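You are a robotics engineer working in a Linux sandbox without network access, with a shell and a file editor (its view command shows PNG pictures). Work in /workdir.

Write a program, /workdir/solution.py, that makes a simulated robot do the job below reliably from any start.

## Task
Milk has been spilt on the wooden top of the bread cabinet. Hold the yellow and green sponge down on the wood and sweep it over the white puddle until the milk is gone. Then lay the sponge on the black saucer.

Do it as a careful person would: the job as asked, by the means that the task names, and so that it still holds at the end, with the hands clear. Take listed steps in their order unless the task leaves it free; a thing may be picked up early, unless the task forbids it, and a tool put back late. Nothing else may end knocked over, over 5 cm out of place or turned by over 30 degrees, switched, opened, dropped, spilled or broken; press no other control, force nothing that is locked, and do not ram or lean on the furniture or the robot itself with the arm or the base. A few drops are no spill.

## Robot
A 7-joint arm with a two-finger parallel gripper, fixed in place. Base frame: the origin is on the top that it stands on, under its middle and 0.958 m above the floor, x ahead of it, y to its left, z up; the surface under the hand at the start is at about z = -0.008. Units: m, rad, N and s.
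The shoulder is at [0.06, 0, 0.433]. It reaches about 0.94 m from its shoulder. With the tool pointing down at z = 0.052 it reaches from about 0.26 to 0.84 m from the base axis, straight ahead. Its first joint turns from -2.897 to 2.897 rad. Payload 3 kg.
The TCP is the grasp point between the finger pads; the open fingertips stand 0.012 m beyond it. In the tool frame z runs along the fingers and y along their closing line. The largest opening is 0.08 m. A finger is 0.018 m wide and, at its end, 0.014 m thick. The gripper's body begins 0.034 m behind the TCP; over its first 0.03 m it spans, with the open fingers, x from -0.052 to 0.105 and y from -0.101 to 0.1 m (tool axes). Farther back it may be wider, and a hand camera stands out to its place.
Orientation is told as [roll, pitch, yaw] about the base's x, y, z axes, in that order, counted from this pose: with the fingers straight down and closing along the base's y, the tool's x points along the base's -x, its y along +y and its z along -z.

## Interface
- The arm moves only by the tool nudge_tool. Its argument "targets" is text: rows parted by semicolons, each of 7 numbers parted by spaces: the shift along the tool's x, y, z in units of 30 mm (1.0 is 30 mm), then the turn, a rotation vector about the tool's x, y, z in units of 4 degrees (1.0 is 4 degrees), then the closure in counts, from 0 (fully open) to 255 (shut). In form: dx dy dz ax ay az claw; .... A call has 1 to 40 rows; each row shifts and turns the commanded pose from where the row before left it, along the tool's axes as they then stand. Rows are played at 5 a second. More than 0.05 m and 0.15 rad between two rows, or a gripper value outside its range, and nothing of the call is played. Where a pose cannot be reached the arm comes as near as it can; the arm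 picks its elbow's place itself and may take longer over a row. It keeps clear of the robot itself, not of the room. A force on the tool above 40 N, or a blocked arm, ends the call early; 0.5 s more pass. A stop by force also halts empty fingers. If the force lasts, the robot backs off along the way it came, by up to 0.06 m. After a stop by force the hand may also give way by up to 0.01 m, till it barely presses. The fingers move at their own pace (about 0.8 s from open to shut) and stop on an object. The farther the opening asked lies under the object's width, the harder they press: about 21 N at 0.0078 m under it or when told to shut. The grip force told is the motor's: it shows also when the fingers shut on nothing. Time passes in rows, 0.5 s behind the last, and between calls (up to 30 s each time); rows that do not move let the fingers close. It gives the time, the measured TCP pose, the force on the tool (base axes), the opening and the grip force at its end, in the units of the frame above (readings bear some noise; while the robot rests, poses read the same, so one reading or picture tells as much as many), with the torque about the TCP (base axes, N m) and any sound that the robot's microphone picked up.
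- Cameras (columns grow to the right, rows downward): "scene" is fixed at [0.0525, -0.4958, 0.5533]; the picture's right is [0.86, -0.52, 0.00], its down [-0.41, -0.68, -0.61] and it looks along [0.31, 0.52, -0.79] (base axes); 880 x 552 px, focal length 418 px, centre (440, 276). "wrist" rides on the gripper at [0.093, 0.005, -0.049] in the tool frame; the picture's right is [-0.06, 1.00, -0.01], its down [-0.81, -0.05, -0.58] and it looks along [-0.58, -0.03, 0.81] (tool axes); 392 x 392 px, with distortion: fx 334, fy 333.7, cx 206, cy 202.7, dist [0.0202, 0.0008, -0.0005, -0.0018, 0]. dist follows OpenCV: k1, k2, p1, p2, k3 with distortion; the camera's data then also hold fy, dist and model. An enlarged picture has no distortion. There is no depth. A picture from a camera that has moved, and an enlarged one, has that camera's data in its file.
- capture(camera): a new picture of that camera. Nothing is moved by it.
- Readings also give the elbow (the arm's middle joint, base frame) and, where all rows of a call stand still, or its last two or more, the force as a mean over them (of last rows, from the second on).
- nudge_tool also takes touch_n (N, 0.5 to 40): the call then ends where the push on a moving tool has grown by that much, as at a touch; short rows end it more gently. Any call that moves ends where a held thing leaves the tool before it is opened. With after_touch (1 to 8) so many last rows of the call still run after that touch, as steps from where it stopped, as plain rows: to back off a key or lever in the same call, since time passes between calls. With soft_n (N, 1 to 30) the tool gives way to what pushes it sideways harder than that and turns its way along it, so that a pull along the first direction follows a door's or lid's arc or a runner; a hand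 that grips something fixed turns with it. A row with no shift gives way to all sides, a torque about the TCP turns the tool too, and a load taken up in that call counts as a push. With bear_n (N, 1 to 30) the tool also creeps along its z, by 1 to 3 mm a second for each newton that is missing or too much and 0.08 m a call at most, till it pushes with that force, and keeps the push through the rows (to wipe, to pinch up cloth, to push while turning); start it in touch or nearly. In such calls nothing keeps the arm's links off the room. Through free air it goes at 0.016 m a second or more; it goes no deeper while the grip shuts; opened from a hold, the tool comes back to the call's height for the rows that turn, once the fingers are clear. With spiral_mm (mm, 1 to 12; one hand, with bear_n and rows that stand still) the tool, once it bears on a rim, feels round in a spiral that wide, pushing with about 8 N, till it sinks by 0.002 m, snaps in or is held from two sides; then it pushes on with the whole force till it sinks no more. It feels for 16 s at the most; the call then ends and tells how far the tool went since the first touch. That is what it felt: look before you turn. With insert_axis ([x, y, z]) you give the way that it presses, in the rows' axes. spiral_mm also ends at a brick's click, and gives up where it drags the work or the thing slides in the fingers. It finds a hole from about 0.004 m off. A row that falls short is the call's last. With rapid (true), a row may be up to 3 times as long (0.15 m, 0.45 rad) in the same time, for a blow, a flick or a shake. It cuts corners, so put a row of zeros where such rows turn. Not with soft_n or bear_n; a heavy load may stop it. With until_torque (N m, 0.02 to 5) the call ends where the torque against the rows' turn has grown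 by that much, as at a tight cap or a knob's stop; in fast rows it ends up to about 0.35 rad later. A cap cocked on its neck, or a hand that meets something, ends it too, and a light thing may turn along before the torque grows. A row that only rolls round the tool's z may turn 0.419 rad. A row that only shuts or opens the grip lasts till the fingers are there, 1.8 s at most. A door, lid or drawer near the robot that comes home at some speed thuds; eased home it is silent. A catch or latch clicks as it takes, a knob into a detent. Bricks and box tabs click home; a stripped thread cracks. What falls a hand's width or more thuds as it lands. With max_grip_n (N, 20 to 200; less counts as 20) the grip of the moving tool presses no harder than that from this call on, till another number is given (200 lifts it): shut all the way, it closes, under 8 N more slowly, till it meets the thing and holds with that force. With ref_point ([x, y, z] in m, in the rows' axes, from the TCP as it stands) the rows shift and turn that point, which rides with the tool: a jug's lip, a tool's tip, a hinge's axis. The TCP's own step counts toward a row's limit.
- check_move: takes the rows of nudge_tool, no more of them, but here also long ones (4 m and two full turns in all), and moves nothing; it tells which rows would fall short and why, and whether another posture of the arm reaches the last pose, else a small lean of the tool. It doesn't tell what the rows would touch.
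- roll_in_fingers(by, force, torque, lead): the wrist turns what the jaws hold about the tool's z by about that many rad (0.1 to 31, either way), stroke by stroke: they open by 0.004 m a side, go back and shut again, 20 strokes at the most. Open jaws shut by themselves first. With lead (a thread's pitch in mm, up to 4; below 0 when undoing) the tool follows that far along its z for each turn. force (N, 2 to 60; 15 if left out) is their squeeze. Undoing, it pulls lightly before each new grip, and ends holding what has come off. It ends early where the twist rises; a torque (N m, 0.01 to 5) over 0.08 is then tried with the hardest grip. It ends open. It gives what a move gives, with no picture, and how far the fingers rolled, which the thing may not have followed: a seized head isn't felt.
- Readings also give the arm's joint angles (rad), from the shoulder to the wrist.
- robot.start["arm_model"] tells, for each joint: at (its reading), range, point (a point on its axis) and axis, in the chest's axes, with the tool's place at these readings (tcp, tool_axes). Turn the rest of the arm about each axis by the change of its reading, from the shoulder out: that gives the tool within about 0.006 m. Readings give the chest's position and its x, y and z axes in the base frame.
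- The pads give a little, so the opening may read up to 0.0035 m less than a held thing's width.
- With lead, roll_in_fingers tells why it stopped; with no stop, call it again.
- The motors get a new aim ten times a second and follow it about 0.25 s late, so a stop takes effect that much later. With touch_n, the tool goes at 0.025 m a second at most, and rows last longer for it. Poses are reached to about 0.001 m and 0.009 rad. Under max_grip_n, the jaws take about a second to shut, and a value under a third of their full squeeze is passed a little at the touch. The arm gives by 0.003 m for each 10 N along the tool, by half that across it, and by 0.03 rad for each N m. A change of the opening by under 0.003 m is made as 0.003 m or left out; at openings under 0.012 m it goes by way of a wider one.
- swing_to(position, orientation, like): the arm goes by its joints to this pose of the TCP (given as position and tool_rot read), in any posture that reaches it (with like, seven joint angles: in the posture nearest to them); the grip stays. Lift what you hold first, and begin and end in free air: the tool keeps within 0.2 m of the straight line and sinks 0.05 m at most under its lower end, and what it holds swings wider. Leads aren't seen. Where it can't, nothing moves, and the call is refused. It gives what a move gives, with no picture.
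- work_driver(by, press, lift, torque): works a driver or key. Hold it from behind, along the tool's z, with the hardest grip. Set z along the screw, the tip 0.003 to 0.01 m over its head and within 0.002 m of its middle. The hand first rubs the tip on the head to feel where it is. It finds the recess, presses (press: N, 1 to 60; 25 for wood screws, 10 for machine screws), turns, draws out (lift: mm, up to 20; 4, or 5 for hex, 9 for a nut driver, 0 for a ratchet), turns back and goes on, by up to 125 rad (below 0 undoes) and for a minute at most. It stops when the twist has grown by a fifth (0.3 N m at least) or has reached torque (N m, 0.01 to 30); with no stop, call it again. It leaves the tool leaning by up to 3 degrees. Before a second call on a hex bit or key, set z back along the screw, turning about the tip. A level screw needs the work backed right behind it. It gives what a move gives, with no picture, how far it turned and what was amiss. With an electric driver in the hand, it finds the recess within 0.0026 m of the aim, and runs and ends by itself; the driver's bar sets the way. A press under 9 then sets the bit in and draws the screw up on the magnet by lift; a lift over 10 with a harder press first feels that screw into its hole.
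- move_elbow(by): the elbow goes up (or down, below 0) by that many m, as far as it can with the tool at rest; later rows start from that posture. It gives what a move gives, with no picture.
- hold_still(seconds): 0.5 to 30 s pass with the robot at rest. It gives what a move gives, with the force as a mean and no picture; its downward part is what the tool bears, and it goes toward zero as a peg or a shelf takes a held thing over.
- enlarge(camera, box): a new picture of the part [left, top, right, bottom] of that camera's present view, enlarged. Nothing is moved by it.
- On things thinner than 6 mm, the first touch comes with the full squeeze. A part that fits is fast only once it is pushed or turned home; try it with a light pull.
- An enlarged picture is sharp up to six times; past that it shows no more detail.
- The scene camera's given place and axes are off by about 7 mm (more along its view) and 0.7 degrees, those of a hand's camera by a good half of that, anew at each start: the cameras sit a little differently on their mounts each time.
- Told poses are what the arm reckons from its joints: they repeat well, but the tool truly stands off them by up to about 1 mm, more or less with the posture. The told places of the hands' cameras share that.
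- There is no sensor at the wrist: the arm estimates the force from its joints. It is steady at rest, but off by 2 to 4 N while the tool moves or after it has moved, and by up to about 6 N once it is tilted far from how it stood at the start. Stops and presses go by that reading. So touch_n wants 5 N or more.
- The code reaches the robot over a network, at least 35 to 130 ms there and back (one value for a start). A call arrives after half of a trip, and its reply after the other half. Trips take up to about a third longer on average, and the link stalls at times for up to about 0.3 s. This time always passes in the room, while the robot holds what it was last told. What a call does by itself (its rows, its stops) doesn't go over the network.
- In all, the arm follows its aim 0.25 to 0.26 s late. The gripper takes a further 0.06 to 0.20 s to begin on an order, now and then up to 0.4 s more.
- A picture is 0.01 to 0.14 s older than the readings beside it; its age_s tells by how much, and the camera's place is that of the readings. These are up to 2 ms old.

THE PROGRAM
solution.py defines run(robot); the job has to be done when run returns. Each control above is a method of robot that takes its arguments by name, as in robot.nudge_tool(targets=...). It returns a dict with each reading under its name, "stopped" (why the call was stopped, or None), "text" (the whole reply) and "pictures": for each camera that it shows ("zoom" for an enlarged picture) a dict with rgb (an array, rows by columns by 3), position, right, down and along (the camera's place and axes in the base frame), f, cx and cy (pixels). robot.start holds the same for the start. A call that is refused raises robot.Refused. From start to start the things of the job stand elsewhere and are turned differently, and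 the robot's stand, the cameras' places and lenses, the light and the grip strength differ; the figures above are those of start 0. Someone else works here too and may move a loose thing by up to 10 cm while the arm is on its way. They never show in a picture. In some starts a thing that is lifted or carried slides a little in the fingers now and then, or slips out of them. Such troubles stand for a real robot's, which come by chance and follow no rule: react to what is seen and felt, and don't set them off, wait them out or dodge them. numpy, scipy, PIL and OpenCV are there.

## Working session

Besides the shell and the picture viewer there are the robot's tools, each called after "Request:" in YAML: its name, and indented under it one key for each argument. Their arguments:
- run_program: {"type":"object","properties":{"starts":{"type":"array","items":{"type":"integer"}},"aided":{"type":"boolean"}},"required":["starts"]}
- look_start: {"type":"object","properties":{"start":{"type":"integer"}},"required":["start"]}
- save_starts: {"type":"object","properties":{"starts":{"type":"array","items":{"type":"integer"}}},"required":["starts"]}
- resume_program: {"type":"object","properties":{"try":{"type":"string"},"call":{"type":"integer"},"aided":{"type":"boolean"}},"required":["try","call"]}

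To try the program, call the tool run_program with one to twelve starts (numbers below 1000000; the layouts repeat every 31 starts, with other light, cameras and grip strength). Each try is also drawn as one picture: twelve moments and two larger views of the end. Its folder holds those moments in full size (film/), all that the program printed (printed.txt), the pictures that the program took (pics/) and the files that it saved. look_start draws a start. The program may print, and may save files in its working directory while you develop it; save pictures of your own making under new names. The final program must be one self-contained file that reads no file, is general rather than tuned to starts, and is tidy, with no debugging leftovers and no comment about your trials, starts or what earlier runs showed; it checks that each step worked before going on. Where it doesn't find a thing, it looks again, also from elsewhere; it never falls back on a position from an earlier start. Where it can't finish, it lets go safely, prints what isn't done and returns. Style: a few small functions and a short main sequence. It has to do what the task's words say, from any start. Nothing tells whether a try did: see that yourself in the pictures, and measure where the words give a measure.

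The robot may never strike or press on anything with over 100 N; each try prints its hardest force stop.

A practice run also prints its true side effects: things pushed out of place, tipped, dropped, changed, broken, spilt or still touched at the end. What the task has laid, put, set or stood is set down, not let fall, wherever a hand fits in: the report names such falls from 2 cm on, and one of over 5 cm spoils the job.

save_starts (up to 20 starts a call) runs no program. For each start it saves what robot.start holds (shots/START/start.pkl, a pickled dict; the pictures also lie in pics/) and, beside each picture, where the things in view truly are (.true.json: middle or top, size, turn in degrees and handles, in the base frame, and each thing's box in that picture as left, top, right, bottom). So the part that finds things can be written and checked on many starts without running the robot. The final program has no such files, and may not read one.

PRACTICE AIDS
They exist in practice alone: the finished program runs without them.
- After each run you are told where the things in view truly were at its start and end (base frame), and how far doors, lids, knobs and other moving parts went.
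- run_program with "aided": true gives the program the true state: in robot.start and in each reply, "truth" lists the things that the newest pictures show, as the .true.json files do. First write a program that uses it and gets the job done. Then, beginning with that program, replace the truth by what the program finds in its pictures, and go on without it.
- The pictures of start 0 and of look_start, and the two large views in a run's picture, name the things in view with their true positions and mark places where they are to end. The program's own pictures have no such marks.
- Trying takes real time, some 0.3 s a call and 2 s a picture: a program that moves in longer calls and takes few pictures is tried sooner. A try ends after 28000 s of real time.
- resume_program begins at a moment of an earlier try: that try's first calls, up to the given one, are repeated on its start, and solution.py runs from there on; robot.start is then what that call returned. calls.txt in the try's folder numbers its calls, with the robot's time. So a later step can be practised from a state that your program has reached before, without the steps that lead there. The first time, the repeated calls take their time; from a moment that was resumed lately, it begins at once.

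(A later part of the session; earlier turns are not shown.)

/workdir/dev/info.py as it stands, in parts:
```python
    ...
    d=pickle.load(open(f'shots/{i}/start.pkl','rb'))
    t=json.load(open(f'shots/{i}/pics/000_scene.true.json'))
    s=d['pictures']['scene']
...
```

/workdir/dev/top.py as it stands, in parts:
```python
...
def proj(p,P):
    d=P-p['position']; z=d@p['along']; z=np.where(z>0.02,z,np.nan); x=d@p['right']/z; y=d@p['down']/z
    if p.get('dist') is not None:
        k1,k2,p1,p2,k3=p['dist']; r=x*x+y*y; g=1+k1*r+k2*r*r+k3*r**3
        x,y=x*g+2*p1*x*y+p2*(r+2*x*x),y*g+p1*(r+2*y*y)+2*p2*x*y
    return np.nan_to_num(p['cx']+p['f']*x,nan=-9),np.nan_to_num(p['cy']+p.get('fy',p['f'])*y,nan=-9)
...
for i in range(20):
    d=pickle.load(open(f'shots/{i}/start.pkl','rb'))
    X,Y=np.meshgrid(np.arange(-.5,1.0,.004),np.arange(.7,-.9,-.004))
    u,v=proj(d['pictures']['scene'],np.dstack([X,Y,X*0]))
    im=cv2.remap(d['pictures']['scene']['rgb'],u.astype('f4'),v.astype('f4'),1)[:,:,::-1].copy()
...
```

View /workdir/dev/top.png

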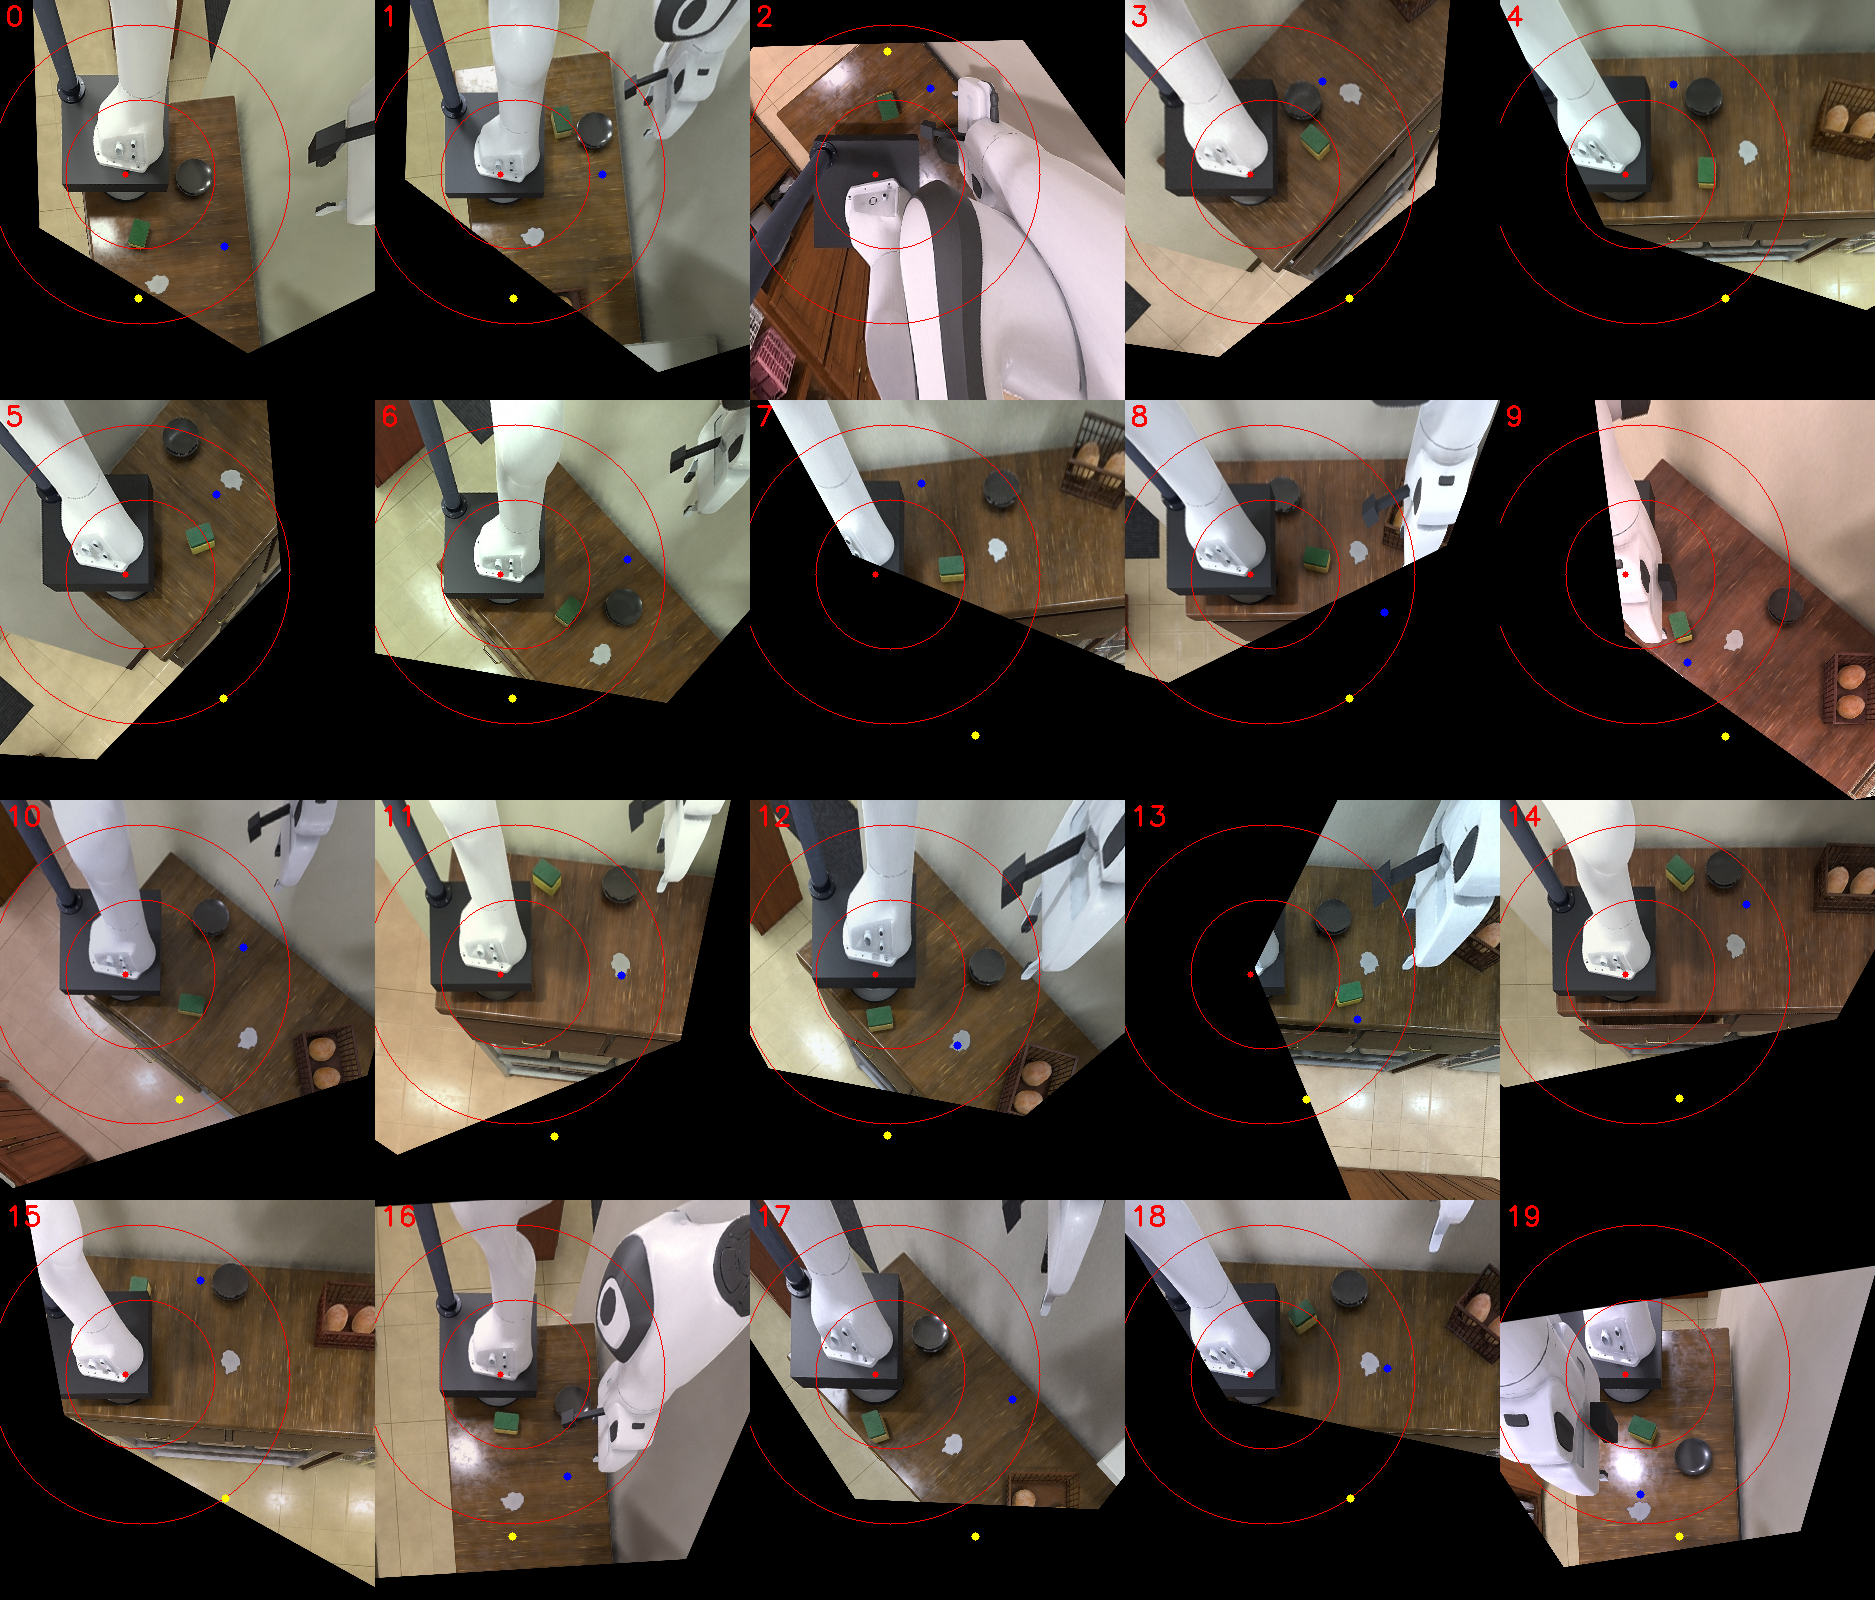

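View /workdir/dev/wr.png

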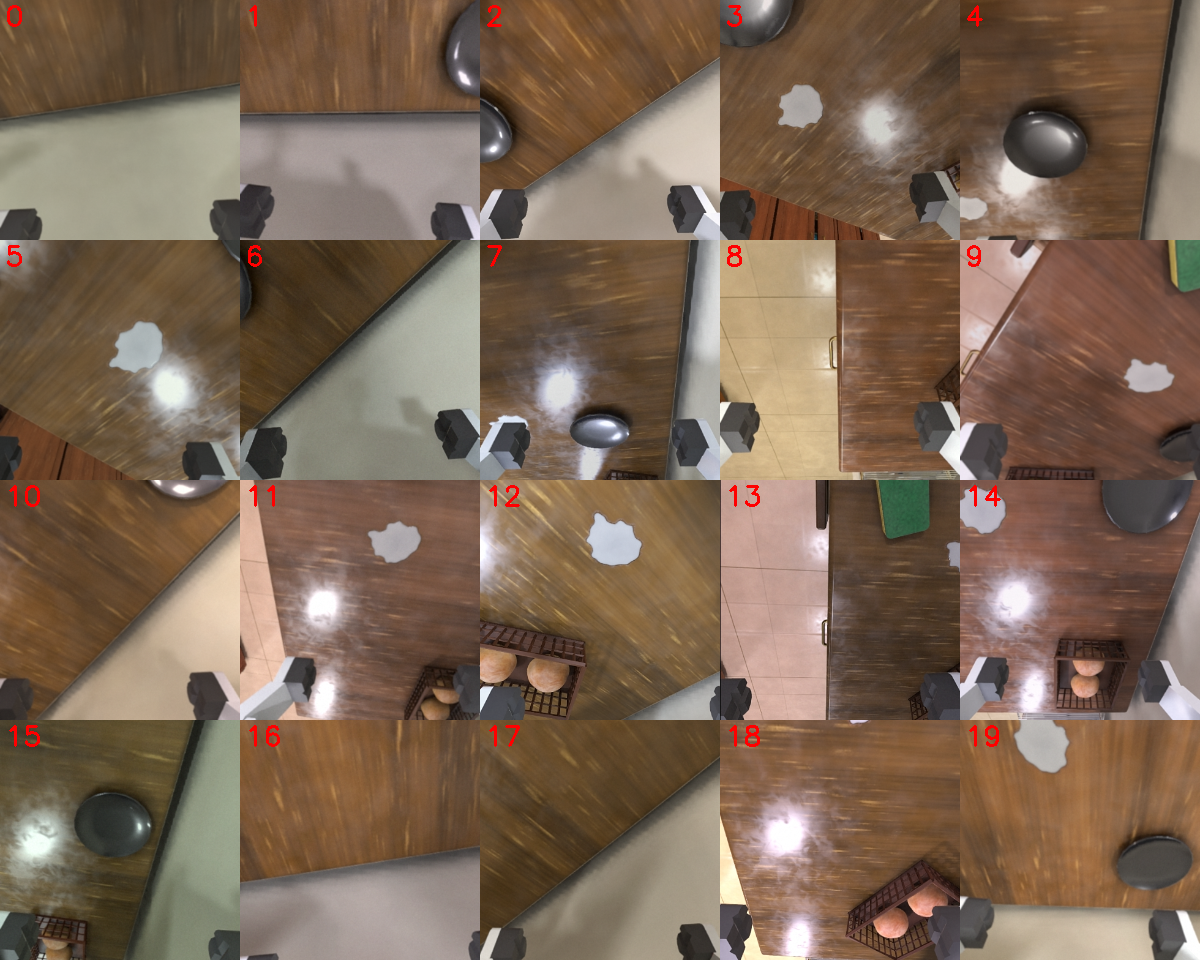

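```bash
cd /workdir; cat > dev/plate.py <<'E'
import pickle,json,numpy as np,cv2
exec(open('dev/top.py').read().split('ims=[]')[0])
ims=[]
for i in (0,1,2,3,6,8,14,16):
    d=pickle.load(open(f'shots/{i}/start.pkl','rb'))
    X,Y=np.meshgrid(np.arange(-.25,.25,.00125),np.arange(.25,-.25,-.00125))
    u,v=proj(d['pictures']['scene'],np.dstack([X,Y,X*0+.1]))
    im=cv2.remap(d['pictures']['scene']['rgb'],u.astype('f4'),v.astype('f4'),1)[:,:,::-1].copy()
    im=(255*(im/255.)**.6).astype('u1')
    for k in range(0,400,40):
        im[k,::4]=(0,0,255);im[::4,k]=(0,0,255)
    cv2.putText(im,str(i),(5,25),0,0.9,(0,0,255),2); ims.append(im)
cv2.imwrite('dev/t.png',np.vstack([np.hstack(ims[j:j+4]) for j in range(0,8,4)]))
np.set_printoptions(precision=3,suppress=True)
for i in range(20):
    d=pickle.load(open(f'shots/{i}/start.pkl','rb')); w=d['pictures']['wrist']
    R=np.diag([-1,1,-1.]); t=json.load(open(f'shots/{i}/pics/000_scene.true.json'))['things']
    c=np.array([x for x in t if x['name']=='sponge'][0]['corners'])[:,:2]
    e=[c[1]-c[0],c[2]-c[1]]; e.sort(key=np.linalg.norm)
    print(i,R@(w['position']-d['position']),R@w['along'],w['f'],w['cx'],w['cy'],w['dist'][:2],w['rgb'].shape,d['pictures']['scene']['rgb'].shape,np.linalg.norm(e,axis=1),round(np.degrees(np.arctan2(e[1][1],e[1][0]))%180))
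E
python3 dev/plate.py
```

```text
0 [ 0.093  0.006 -0.049] [-0.582 -0.026  0.813] 334.0 206.0 202.7 [0.02  0.001] (392, 392, 3) (552, 880, 3) [0.059 0.09 ] 75
1 [ 0.086  0.006 -0.046] [-0.503 -0.013  0.864] 311.3 207.1 188.4 [-0.038 -0.002] (392, 392, 3) (552, 880, 3) [0.06 0.09] 103
2 [ 0.09  -0.005 -0.046] [-0.514  0.033  0.857] 297.0 196.5 190.9 [-0.031  0.017] (392, 392, 3) (552, 880, 3) [0.059 0.09 ] 107
3 [ 0.091  0.005 -0.05 ] [-0.607  0.045  0.794] 348.1 204.0 198.4 [-0.034 -0.002] (392, 392, 3) (552, 880, 3) [0.061 0.089] 136
4 [ 0.087 -0.005 -0.046] [-0.5    0.003  0.866] 334.8 206.4 197.5 [0.017 0.015] (392, 392, 3) (552, 880, 3) [0.06  0.089] 88
5 [ 0.091  0.    -0.051] [-0.491  0.015  0.871] 327.5 190.9 185.3 [-0.031  0.006] (392, 392, 3) (552, 880, 3) [0.06 0.09] 20
6 [ 0.085 -0.001 -0.046] [-0.598  0.035  0.801] 300.7 188.2 202.0 [-0.01   0.002] (392, 392, 3) (552, 880, 3) [0.06  0.089] 53
7 [ 0.09   0.007 -0.045] [-0.594 -0.013  0.804] 303.5 207.8 195.5 [-0.011 -0.009] (392, 392, 3) (552, 880, 3) [0.059 0.089] 5
8 [ 0.087  0.001 -0.051] [-0.626  0.017  0.779] 337.5 202.1 192.0 [-0.033  0.015] (392, 392, 3) (552, 880, 3) [0.06  0.089] 167
9 [ 0.087 -0.003 -0.045] [-0.615 -0.051  0.787] 353.4 196.8 186.3 [-0.055  0.012] (392, 392, 3) (552, 880, 3) [0.06  0.089] 106
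10 [ 0.085  0.002 -0.049] [-0.519  0.009  0.855] 328.2 188.3 203.7 [-0.006 -0.002] (392, 392, 3) (552, 880, 3) [0.06  0.089] 171
11 [ 0.086 -0.006 -0.05 ] [-0.539 -0.066  0.84 ] 298.0 200.2 194.6 [-0.047  0.017] (392, 392, 3) (552, 880, 3) [0.06 0.09] 143
12 [ 0.086  0.    -0.046] [-0.509 -0.041  0.86 ] 346.7 188.2 194.4 [ 0.015 -0.006] (392, 392, 3) (552, 880, 3) [0.06  0.089] 10
13 [ 0.085  0.001 -0.049] [-0.539  0.018  0.842] 329.9 206.2 187.8 [ 0.003 -0.002] (392, 392, 3) (552, 880, 3) [0.061 0.089] 14
14 [ 0.093  0.001 -0.048] [-0.552  0.05   0.833] 305.6 197.2 187.1 [-0.035  0.016] (392, 392, 3) (552, 880, 3) [0.06  0.089] 137
15 [ 0.09   0.002 -0.046] [-0.593 -0.032  0.805] 340.9 196.8 191.2 [-0.033  0.018] (392, 392, 3) (552, 880, 3) [0.06 0.09] 81
16 [ 0.091 -0.002 -0.045] [-0.505  0.034  0.862] 373.5 205.2 185.2 [-0.009  0.003] (392, 392, 3) (552, 880, 3) [0.06 0.09] 174
17 [ 0.093 -0.003 -0.046] [-0.522  0.017  0.853] 365.4 191.0 191.3 [-0.05  -0.005] (392, 392, 3) (552, 880, 3) [0.059 0.089] 110
18 [ 0.089 -0.    -0.047] [-0.561 -0.03   0.827] 353.3 190.1 186.2 [-0.036  0.024] (392, 392, 3) (552, 880, 3) [0.06 0.09] 35
19 [ 0.093  0.005 -0.049] [-0.615  0.005  0.789] 366.4 203.5 199.1 [ 0.013 -0.011] (392, 392, 3) (552, 880, 3) [0.061 0.09 ] 158
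```

View /workdir/dev/t.png

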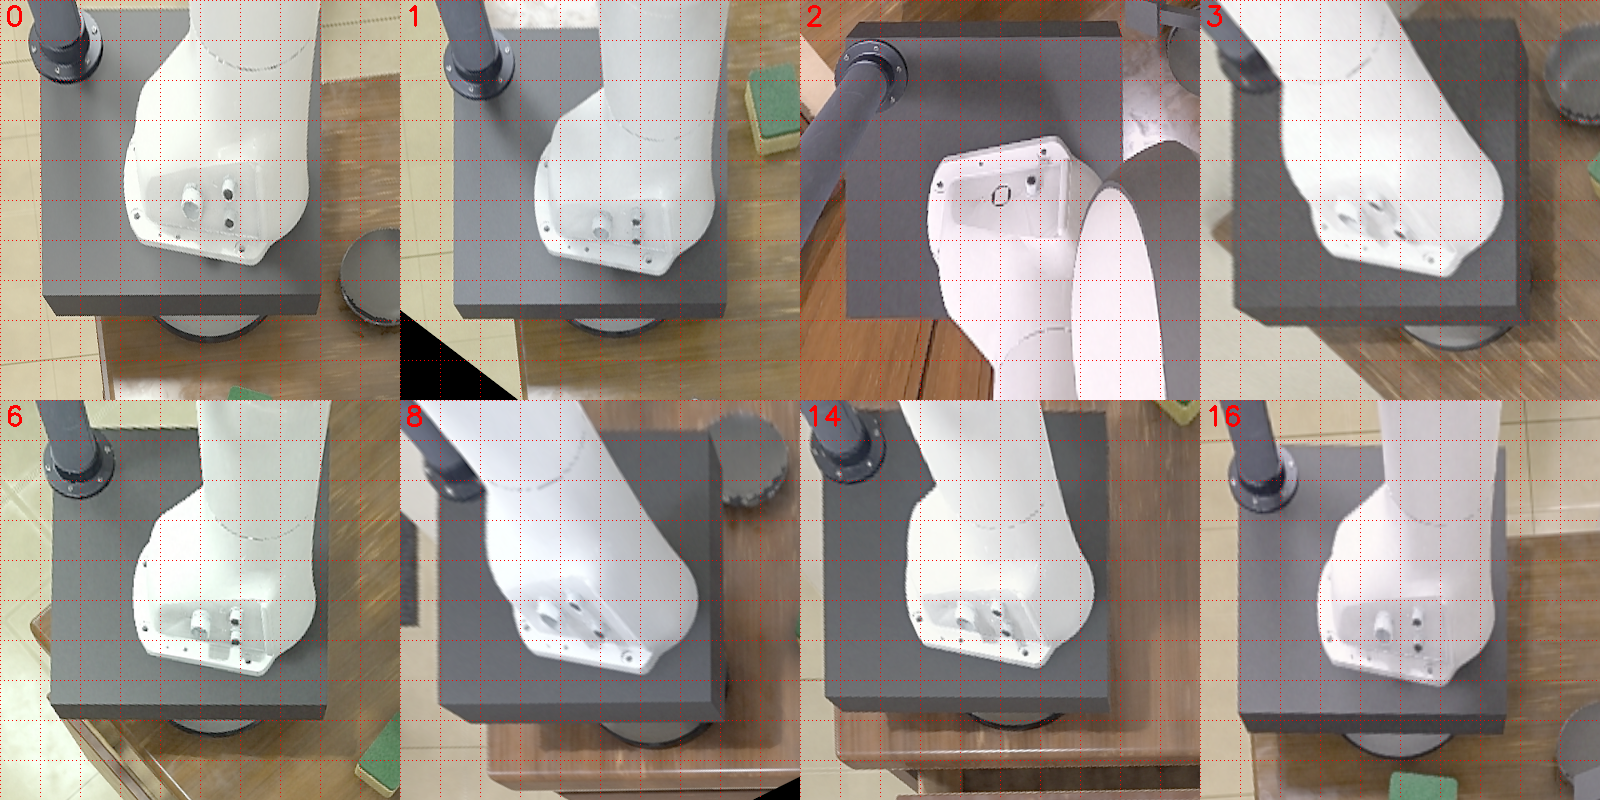

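```bash
cd /workdir; cat > dev/base.py <<'E'
import numpy as np, cv2, pickle
from scipy.spatial.transform import Rotation as Rot
np.set_printoptions(precision=4,suppress=True,linewidth=200)
DOWN=np.diag([-1.,1,-1])
def axes(rpy): return Rot.from_euler('xyz',rpy).as_matrix()@DOWN
def ori(yaw,ty=0,tx=0): return axes([0,0,yaw])@Rot.from_euler('YX',[ty,tx]).as_matrix()
class Arm:
    def __init__(s,robot): s.r=robot; s.now=robot.start; s.claw=0
    @property
    def p(s): return np.array(s.now['position'])
    @property
    def R(s): return axes(s.now['tool_rot'])
    def rows(s,poses,step=.04,turn=.13):
        p,R=s.p,s.R; out=[]
        for q,S in poses:
            rv=Rot.from_matrix(R.T@S).as_rotvec(); d=np.array(q)-p
            n=max(1,int(np.ceil(max(np.linalg.norm(d)/step,np.linalg.norm(rv)/turn))))
            for i in range(n):
                out.append([*(R.T@d/n/.03),*(np.degrees(rv)/n/4),s.claw]); R=R@Rot.from_rotvec(rv/n).as_matrix()
            p=np.array(q)
        return out
    def text(s,rows): return '; '.join(' '.join('%.4f'%v for v in r) for r in rows)
    def go(s,poses,step=.04,turn=.13,tag='',**k):
        rows=s.rows(poses,step,turn)
        for i in range(0,len(rows),40):
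            s.now=s.r.nudge_tool(targets=s.text(rows[i:i+40]),**k)
            if s.now['stopped']: break
        n=s.now
        print(tag,'t',n['clock'],'p',s.p,'err',s.p-poses[-1][0],'rot %.3f'%Rot.from_matrix(s.R.T@poses[-1][1]).magnitude(),'F',n['ft_force'],'gap',n['finger_gap'],n['grip_force'],n['stopped'],list(n.get('pictures',{})))
        return n
    def grip(s,gap,**k):
        s.claw=255*(1-gap/.08); return s.go([(s.p,s.R)]*3,tag='grip',**k)
def truth(rep,name): return [t for t in (rep['truth']['things'] if isinstance(rep['truth'],dict) else rep['truth']) if t['name']==name][0]
def sponge(rep):
    t=truth(rep,'sponge'); c=np.array(t['corners'])[:,:2]; e=max([c[1]-c[0],c[2]-c[1]],key=np.linalg.norm)
    return np.array(t['centre']),np.arctan2(e[1],e[0])
def back(p,u,v,z):
    d=p['along']+p['right']*(u-p['cx'])/p['f']+p['down']*(v-p['cy'])/p['f']; return p['position']+d*(z-p['position'][2])/d[2]
E
cat dev/base.py > solution.py; cat >> solution.py <<'E'
def run(robot):
    a=Arm(robot); print(robot.start['truth'])
    c,yaw=sponge(robot.start); yaw%=np.pi; sa=truth(robot.start,'saucer'); z0=sa['foot_top_z'][0]
    pud=back(robot.start['pictures']['scene'],(894-616)/.7,(595-386)/.7,z0); print(pud)
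    R=ori(yaw); P=lambda c,h:np.array([c[0],c[1],z0+h])
    print(robot.check_move(targets=a.text(a.rows([(P(c,.15),R)]))))
    a.go([(P(c,.15),R)]); print(a.now['text']); robot.capture(camera='wrist')
    a.go([(P(c,.07),R)]); robot.capture(camera='wrist')
    a.go([(P(c,.021),R)],step=.015)
    for g in (.058,.052,.046,.04): a.grip(g)
    robot.capture(camera='wrist'); robot.enlarge(camera='scene',box=[230,220,430,400])
    a.go([(P(c,.1),R),(P(pud,.1),R)]); robot.capture(camera='wrist')
    s=pud+[-.09,0,0]
    a.go([(P(s,.035),R)])
    for h in (.025,.021,.019,.017,.015): a.go([(P(s,h),R)]*3,step=.004)
    a.go([(P(s,.02),R)])
    for k in range(4):
        e=pud+[.09*(-1)**k,0,0]; e[2]=a.p[2]
        a.go([(e,R)],step=.012,bear_n=6); print(a.now['text'] if k==0 else '')
        r=robot.enlarge(camera='scene',box=[300,200,500,380]); print(r.get('truth'))
    a.go([(P(a.p,.12),R)]); robot.capture(camera='wrist')
    a.go([(P(sa['centre'],.12),R)]); robot.capture(camera='wrist')
    a.go([(P(sa['centre'],.06),R)])
    a.go([(P(sa['centre'],.02),R)],step=.004,touch_n=5)
    a.grip(.08); a.go([(P(a.p,.12),R)]); robot.capture(camera='wrist'); robot.enlarge(camera='scene',box=[260,200,500,380])
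E
```

```text
(no output)
```

Request:
run_program:
  starts: [4]
  aided: true

```text
start 4: the program ran to its end; ended at 49 s after 39 calls; force stops 0; side effects: none; picture: runs/002_start4/film.png
truly, at the start (base frame, m): sponge middle [0.333, -0.013, 0.009]; saucer middle [0.322, 0.281, 0.004], turned -64.0 degrees
truly, at the end (base frame, m): sponge middle [0.321, 0.282, 0.02]; saucer middle [0.321, 0.281, 0.004], turned -64.0 degrees
truly, parts that move: utensil drawer slides from 0 (shut) to 340 (open) mm: 0 at the start, 0 to 0 on the way, 0 at the end; order pad drawer slides from 0 (shut) to 340 (open) mm: 0 at the start, 0 to 0 on the way, 0 at the end
, [0.605, 0.057, 0.021]], 'top_z': 0.026}, {'name': 'saucer', 'centre': [0.322, 0.281, 0.004], 'size': [0.144, 0.144, 0.021], 'yaw': -64.0, 'tilt': 0, 'foot_top_z': [-0.007, 0.014]}, {'name': 'bread roll', 'centre': [0.825, 0.171, 0.02], 'corners': [[0.87, 0.173, 0.014], [0.823, 0.214, 0.009], [0.779, 0.167, 0.013], [0.827, 0.126, 0.015]], 'top_z': 0.051}, {'name': 'roll basket', 'centre': [0.884, 0.158, 0.028], 'size': [0.26, 0.19, 0.07], 'yaw': -12.0, 'tilt': 0, 'foot_top_z': [-0.007, 0.063]}, {'name': 'order pad drawer', 'centre': [0.861, 0.009, -0.195], 'handles': [[0.865, -0.179, -0.172]], 'moves': 'slides', 'axis': [0.03, -1.0, 0.0], 'now': 0.0, 'shut_open': [0.0, 0.34]}, {'name': 'bread roll', 'centre': [0.937, 0.147, 0.02], 'corners': [[0.983, 0.149, 0.014], [0.935, 0.19, 0.009], [0.892, 0.143, 0.013], [0.939, 0.102, 0.015]], 'top_z': 0.051}]
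 t 38.5 p [0.403  0.0979 0.0072] err [ 0.0028 -0.0014 -0.0004] rot 0.009 F [3.3, -1.6, 4.9] gap 0.0423 6.6 None []

[{'name': 'sponge', 'centre': [0.404, 0.098, 0.009], 'corners': [[0.436, 0.141, -0.003], [0.374, 0.142, 0.021], [0.371, 0.057, 0.021], [0.432, 0.054, -0.004]], 'top_z': 0.026}, {'name': 'saucer', 'centre': [0.322, 0.281, 0.004], 'size': [0.144, 0.144, 0.021], 'yaw': -64.0, 'tilt': 0, 'foot_top_z': [-0.007, 0.014]}, {'name': 'utensil drawer', 'centre': [0.161, -0.008, -0.195], 'handles': [[0.165, -0.197, -0.172]], 'moves': 'slides', 'axis': [0.03, -1.0, 0.0], 'now': 0.0, 'shut_open': [0.0, 0.34]}, {'name': 'bread roll', 'centre': [0.825, 0.171, 0.02], 'corners': [[0.87, 0.173, 0.014], [0.823, 0.214, 0.009], [0.779, 0.167, 0.013], [0.827, 0.126, 0.015]], 'top_z': 0.051}]
 t 39.8 p [0.4019 0.098  0.1114] err [-0.0011  0.0001 -0.0016] rot 0.007 F [0.1, -0.2, -2.3] gap 0.0423 7.0 None []
 t 41.7 p [0.3232 0.2818 0.1123] err [ 0.0012  0.0008 -0.0007] rot 0.004 F [-1.1, -1.5, 0.1] gap 0.0423 6.6 None []
 t 43.0 p [0.3228 0.2801 0.053 ] err [ 0.0008 -0.0009  0.    ] rot 0.006 F [-0.3, -0.2, 0.2] gap 0.0423 6.5 None []
 t 45.9 p [0.3221 0.2815 0.0187] err [0.0001 0.0005 0.0057] rot 0.006 F [-2.2, -0.1, 1.8] gap 0.0423 7.1 stopped in row 11: the force on the tool changed by as much as was asked; the commanded pose now lies on the row's line, as far along as the tool got []
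grip t 47.5 p [0.3212 0.282  0.0195] err [-0.0009  0.0005  0.0008] rot 0.000 F [-2.0, -0.4, 2.3] gap 0.0787 0.0 None []
 t 48.7 p [0.3207 0.2811 0.1113] err [-0.0005 -0.0009 -0.0017] rot 0.005 F [-0.3, -0.9, -0.8] gap 0.0799 0.0 None []
```

```bash
cd /workdir/runs/002_start4; ls . pics film | head -120 | tr '\n' ' '; grep -v "^\[{'name" printed.txt | cut -c1-420; head -5 calls.txt | cut -c1-200
```

```text
.: calls.txt film film.png pics printed.txt solution.py  film: 00_0s.png 01_6s.png 02_6s.png 03_11s.png 04_18s.png 05_24s.png 06_24s.png 07_31s.png 08_38s.png 09_46s.png 10_46s.png 11_49s.png  pics: 000_scene.json 000_scene.png 000_wrist.json 000_wrist.png 003_wrist.json 003_wrist.png 006_wrist.json 006_wrist.png 013_wrist.json 013_wrist.png 014_zoom.json 014_zoom.png 016_wrist.json 016_wrist.png 027_zoom.json 027_zoom.png 030_zoom.json 030_zoom.png 032_zoom.json 032_zoom.png 035_zoom.json 035_zoom.png 037_wrist.json 037_wrist.png 039_wrist.json 039_wrist.png 045_wrist.json 045_wrist.png 046_zoom.json 046_zoom.png [ 0.4902  0.0993 -0.007 ]
{'stopped': None, 'text': "would fall short: row 6, 7, 8, 9, 10, 11, 12 (row 6: the arm would meet the robot's body; short by 0.007 m and 0.035 rad; another posture of the arm reaches the last pose)", 'would fall short': "row 6, 7, 8, 9, 10, 11, 12 (row 6: the arm would meet the robot's body; short by 0.007 m and 0.035 rad; another posture of the arm reaches the last pose)", 'truth': [{'name': 'sponge', 'centre': [0.
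 t 3.4 p [0.2617 0.1799 0.2015] err [-0.0713  0.1929  0.0585] rot 0.795 F [-0.6, 0.7, 0.3] gap 0.0799 0.0 None []
clock: 3.4
position: [0.2617, 0.1799, 0.2015]
tool_rot: [0.004, 0.003, 0.742]
ft_force: [-0.6, 0.7, 0.3]
wrist_torque: [-0.13, 0.03, -0.18]
finger_gap: 0.0799
grip_force: 0.0
joint angles: [-0.208, -0.49, 1.304, 3.032, 1.121, 0.534, -0.74]
elbow: [-0.05, 0.105, 0.722]
out of reach, approached as far as the arm can: row 6 (row 6: the arm would meet the robot's body; short by 0.007 m and 0.035 rad)
joints allow a turn about the tool's z of: [0.0, -2.793]
chest position: [-0.0, 0.0, 0.4331]
chest axes: [[1.0, 0.0, 0.0], [0.0, 1.0, 0.0], [0.0, 0.0, 1.0]]
 t 5.9 p [ 0.3333 -0.0126  0.0643] err [0.0003 0.0004 0.0013] rot 0.005 F [-0.4, -0.6, -0.6] gap 0.0799 0.0 None []
 t 7.4 p [ 0.333  -0.0132  0.0133] err [ 0.     -0.0002 -0.0007] rot 0.005 F [0.2, -0.6, 0.5] gap 0.0799 0.2 None []
grip t 9.1 p [ 0.333  -0.0132  0.0133] err [0. 0. 0.] rot 0.009 F [0.0, -0.3, 1.0] gap 0.0589 2.3 None []
grip t 10.5 p [ 0.333  -0.0132  0.0133] err [0. 0. 0.] rot 0.000 F [0.1, -0.4, 1.0] gap 0.0621 0.9 stopped in row 3: the held thing left the tool; the commanded pose is now the measured one []
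grip t 11.4 p [ 0.333  -0.0132  0.0135] err [0.     0.     0.0002] rot 0.000 F [0.1, -0.3, 1.0] gap 0.0479 4.6 stopped in row 2: the held thing left the tool; the commanded pose is now the measured one []
grip t 12.7 p [ 0.333  -0.0132  0.0136] err [0.     0.     0.0001] rot 0.000 F [0.1, -0.3, 1.2] gap 0.0421 6.8 stopped in row 3: the held thing left the tool; the commanded pose is now the measured one []
 t 14.9 p [0.4903 0.0996 0.0932] err [0.0001 0.0003 0.0002] rot 0.005 F [-1.8, -1.0, -1.6] gap 0.0423 6.3 None []
 t 16.2 p [0.4001 0.0988 0.0274] err [-0.0001 -0.0005 -0.0006] rot 0.005 F [-0.2, -0.6, 0.5] gap 0.0423 6.9 None []
 t 17.9 p [0.4004 0.0996 0.0179] err [ 0.0002  0.0003 -0.0001] rot 0.002 F [-0.7, 0.3, 1.1] gap 0.0423 7.0 None []
 t 19.1 p [0.4005 0.0993 0.0142] err [0.0003 0.     0.0002] rot 0.011 F [-0.6, -1.4, 0.0] gap 0.0423 6.9 None []
 t 20.3 p [0.4007 0.0995 0.0127] err [0.0005 0.0002 0.0007] rot 0.007 F [0.2, -0.6, 1.9] gap 0.0423 7.0 None []
 t 21.5 p [0.3997 0.0989 0.0112] err [-0.0005 -0.0004  0.0012] rot 0.002 F [1.5, 0.7, 5.4] gap 0.0425 6.5 None []
 t 22.7 p [0.4005 0.0989 0.0095] err [ 0.0003 -0.0004  0.0015] rot 0.003 F [-1.3, 0.8, 10.2] gap 0.0427 7.6 None []
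 t 23.5 p [0.3995 0.0992 0.0108] err [-0.0007 -0.0001 -0.0022] rot 0.003 F [0.0, -0.3, 3.7] gap 0.0423 6.9 None []
 t 27.3 p [0.5797 0.0999 0.0096] err [-0.0005  0.0006 -0.0012] rot 0.011 F [-3.7, 0.6, 5.1] gap 0.0425 7.0 None []
clock: 27.3
position: [0.5797, 0.0999, 0.0096]
tool_rot: [0.011, 0.002, 1.538]
ft_force: [-3.7, 0.6, 5.1]
wrist_torque: [-0.13, 0.15, -0.02]
finger_gap: 0.0425
grip_force: 7.0
joint angles: [-1.944, -1.295, 2.244, 1.979, 1.545, 0.859, -2.21]
elbow: [0.2358, 0.2732, 0.4701]
joints allow a turn about the tool's z of: [4.189, -1.396]
chest position: [-0.0, 0.0, 0.4331]
chest axes: [[1.0, 0.0, 0.0001], [0.0, 1.0, 0.0], [-0.0001, 0.0, 1.0]]
 t 31.0 p [0.4026 0.0994 0.0082] err [ 0.0024  0.0001 -0.0014] rot 0.009 F [4.8, -0.1, 6.1] gap 0.0425 7.2 None []

 t 34.8 p [0.5764 0.1004 0.0076] err [-0.0038  0.0011 -0.0006] rot 0.006 F [-5.3, -0.8, 6.5] gap 0.0425 7.6 None []

 t 38.5 p [0.403  0.0979 0.0072] err [ 0.0028 -0.0014 -0.0004] rot 0.009 F [3.3, -1.6, 4.9] gap 0.0423 6.6 None []

 t 39.8 p [0.4019 0.098  0.1114] err [-0.0011  0.0001 -0.0016] rot 0.007 F [0.1, -0.2, -2.3] gap 0.0423 7.0 None []
 t 41.7 p [0.3232 0.2818 0.1123] err [ 0.0012  0.0008 -0.0007] rot 0.004 F [-1.1, -1.5, 0.1] gap 0.0423 6.6 None []
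 t 43.0 p [0.3228 0.2801 0.053 ] err [ 0.0008 -0.0009  0.    ] rot 0.006 F [-0.3, -0.2, 0.2] gap 0.0423 6.5 None []
 t 45.9 p [0.3221 0.2815 0.0187] err [0.0001 0.0005 0.0057] rot 0.006 F [-2.2, -0.1, 1.8] gap 0.0423 7.1 stopped in row 11: the force on the tool changed by as much as was asked; the commanded pose now lies on the row's line, as far along as the tool got []
grip t 47.5 p [0.3212 0.282  0.0195] err [-0.0009  0.0005  0.0008] rot 0.000 F [-2.0, -0.4, 2.3] gap 0.0787 0.0 None []
 t 48.7 p [0.3207 0.2811 0.1113] err [-0.0005 -0.0009 -0.0017] rot 0.005 F [-0.3, -0.9, -0.8] gap 0.0799 0.0 None []
1 0.1 s check_move
2 3.4 s nudge_tool
3 3.5 s capture
4 5.9 s nudge_tool
5 6.0 s capture
```

View /workdir/runs/002_start4/film.png

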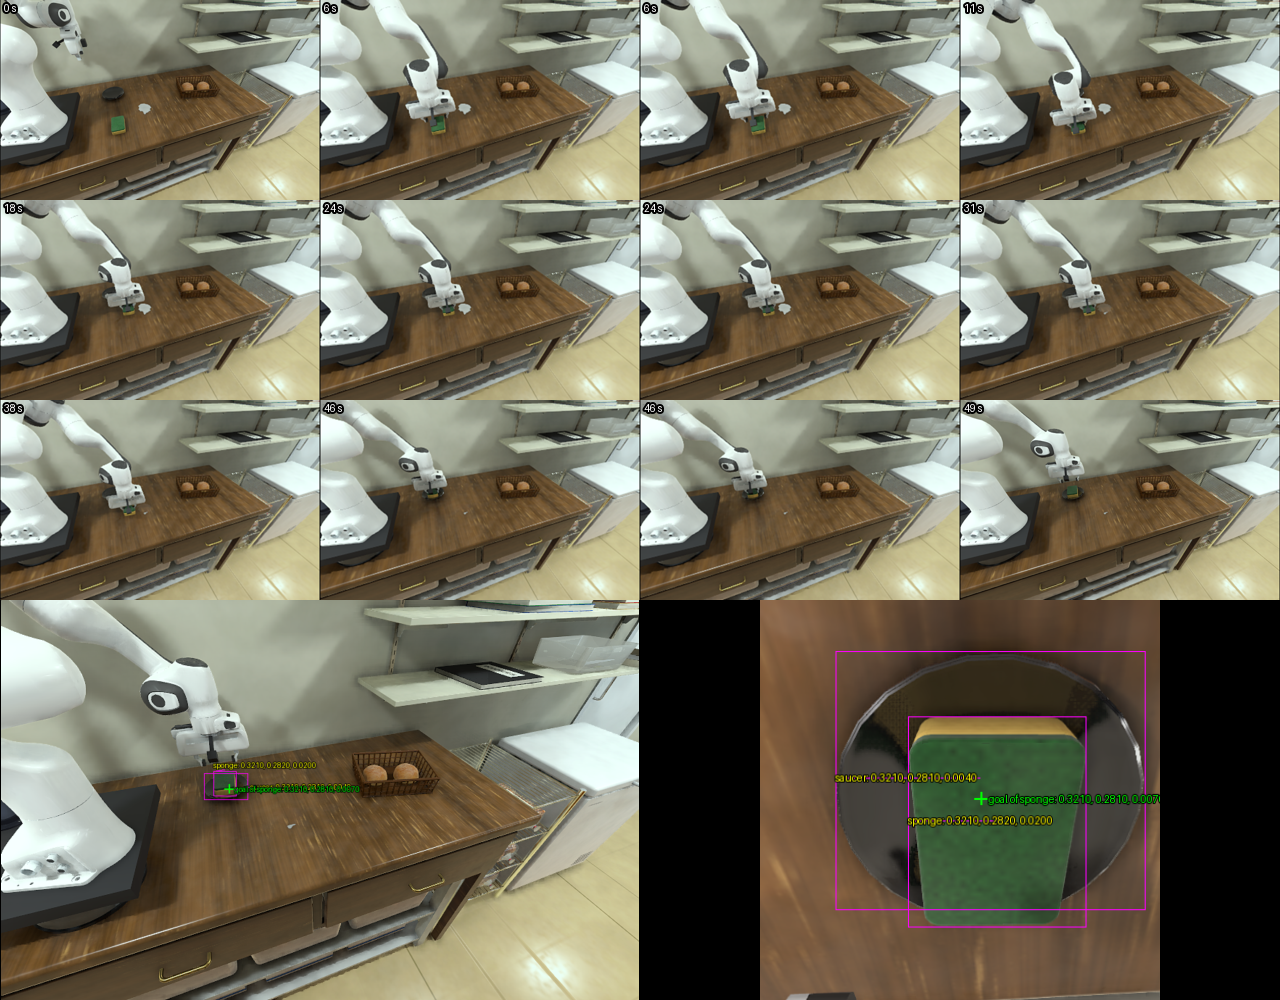

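```bash
cd /workdir; cat > dev/sheet.py <<'E'
import sys,glob,cv2,numpy as np,os
# usage: sheet.py height width files...
h=int(sys.argv[1]);W=int(sys.argv[2]);rows=[[]];w=0
for f in sys.argv[3:]:
    im=cv2.imread(f); im=cv2.resize(im,(int(im.shape[1]*h/im.shape[0]),h),interpolation=cv2.INTER_AREA)
    parts=f.split('/'); lab=(parts[1].split('start')[-1]+':' if parts[0]=='runs' else '')+os.path.basename(f)[:-4]
    cv2.putText(im,lab,(3,14),0,0.45,(0,0,255),1)
    if w+im.shape[1]>W: rows.append([]);w=0
    rows[-1].append(im);w+=im.shape[1]
rows=[np.hstack(r) for r in rows];W=max(r.shape[1] for r in rows)
cv2.imwrite('dev/t.png',np.vstack([np.pad(r,((0,0),(0,W-r.shape[1]),(0,0))) for r in rows]))
E
python3 dev/sheet.py 260 1500 $(ls runs/002_start4/pics/*.png | tail -n +4); cat runs/002_start4/pics/027_zoom.json; python3 -c "
import cv2;print(cv2.imread('runs/002_start4/pics/027_zoom.png').shape)"
```

```text
{"position": [0.4019, -0.4941, 0.5552], "right": [0.9529, -0.3034, 0.0], "down": [-0.1949, -0.612, -0.7665], "along": [0.2326, 0.7303, -0.6423], "f": 1116.3, "cx": 562.7, "cy": 233.1, "age_s": 0.072}(552, 880, 3)
```

View /workdir/dev/t.png

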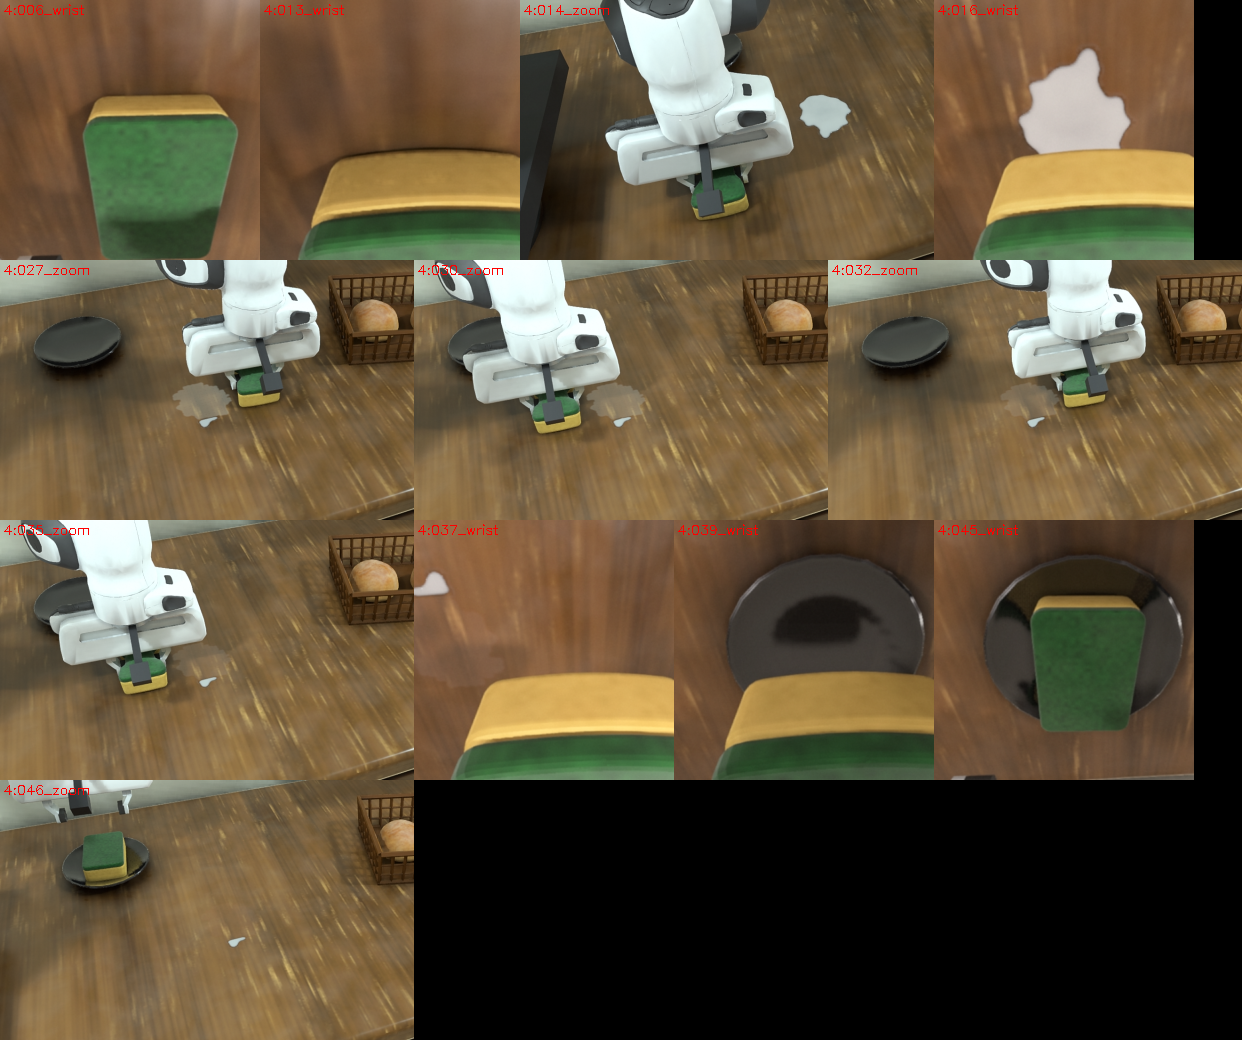

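```bash
cd /workdir; cat >> dev/base.py <<'E'
def cfg(x,y,z,spin,lean=0):
    az=np.arctan2(y,x-.06)
    return np.array([x,y,z]),Rot.from_euler('ZYZ',[az,lean,spin]).as_matrix()@DOWN
def polar(a,b,n=12):
    f=lambda c:np.array([np.arctan2(c[1],c[0]-.06),np.hypot(c[0]-.06,c[1]),*c[2:]])
    return [cfg(.06+k[1]*np.cos(k[0]),k[1]*np.sin(k[0]),*k[2:]) for k in np.linspace(f(a),f(b),n+1)[1:]]
E
cat dev/base.py > solution.py; cat >> solution.py <<'E'
def run(robot):
    a=Arm(robot)
    c,yaw=sponge(robot.start); sa=truth(robot.start,'saucer'); z0=sa['foot_top_z'][0]
    pud=back(robot.start['pictures']['scene'],(311)/.7,(1033-772)/.7,z0); print(pud)
    az=np.arctan2(a.p[1],a.p[0]-.06)
    A=[*a.p,-az,0];B=[.05,-.42,.18,2.,0];C=[.04,-.32,.12,3.14,0]
    q=lambda:print('   q',a.now['joint angles'])
    a.go(polar(A,B)+polar(B,C));q(); robot.capture(camera='wrist')
    D=[c[0],c[1]-.015,z0+.07,3.14,.2]
    a.claw=255*(1-.03/.08)
    print(robot.check_move(targets=a.text(a.rows(polar(C,D))))['text'])
    a.go(polar(C,D));q(); robot.capture(camera='wrist')
    p,R=cfg(*D)
    a.go([(p-[0,0,.045],R)],step=.004,touch_n=6); robot.enlarge(camera='scene',box=[340,140,560,320])
    a.go([(a.p+[0,-.1,0],R)],step=.008); print(sponge(robot.enlarge(camera='scene',box=[340,140,560,320])))
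    a.claw=0
    a.go([(a.p+[0,0,.06],R)]); c,yaw=sponge(robot.capture(camera='wrist')); print(c,yaw);q()
    yaw=(yaw+np.pi/2)%np.pi-np.pi/2
    R=ori(yaw); P=lambda c,h:np.array([c[0],c[1],z0+h])
    a.go([(P(c,.09),R)]);q(); robot.capture(camera='wrist')
    a.go([(P(c,.021),R)],step=.015); a.grip(.035); a.grip(.035)
    s=pud+[0,.09,0]
    a.go([(P(c,.06),R),(P(s,.06),R),(P(s,.035),R)]);q()
    a.go([(P(s,.0),R)],step=.004,touch_n=6)
    e=pud+[0,-.09,0];e[2]=a.p[2]
    a.go([(e,R)],step=.012,bear_n=6)
    a.go([(P(e,.06),R),(P(pud+[.06,0,0],.12),R)]);q()
    for k in range(4):
        robot.capture(camera='wrist'); robot.hold_still(seconds=6)
    a.go([(P(s,.06),R),(P(s,.025),R)]); a.grip(.08)
    a.go([(P(s,.12),R)])
E
```

```text
(no output)
```

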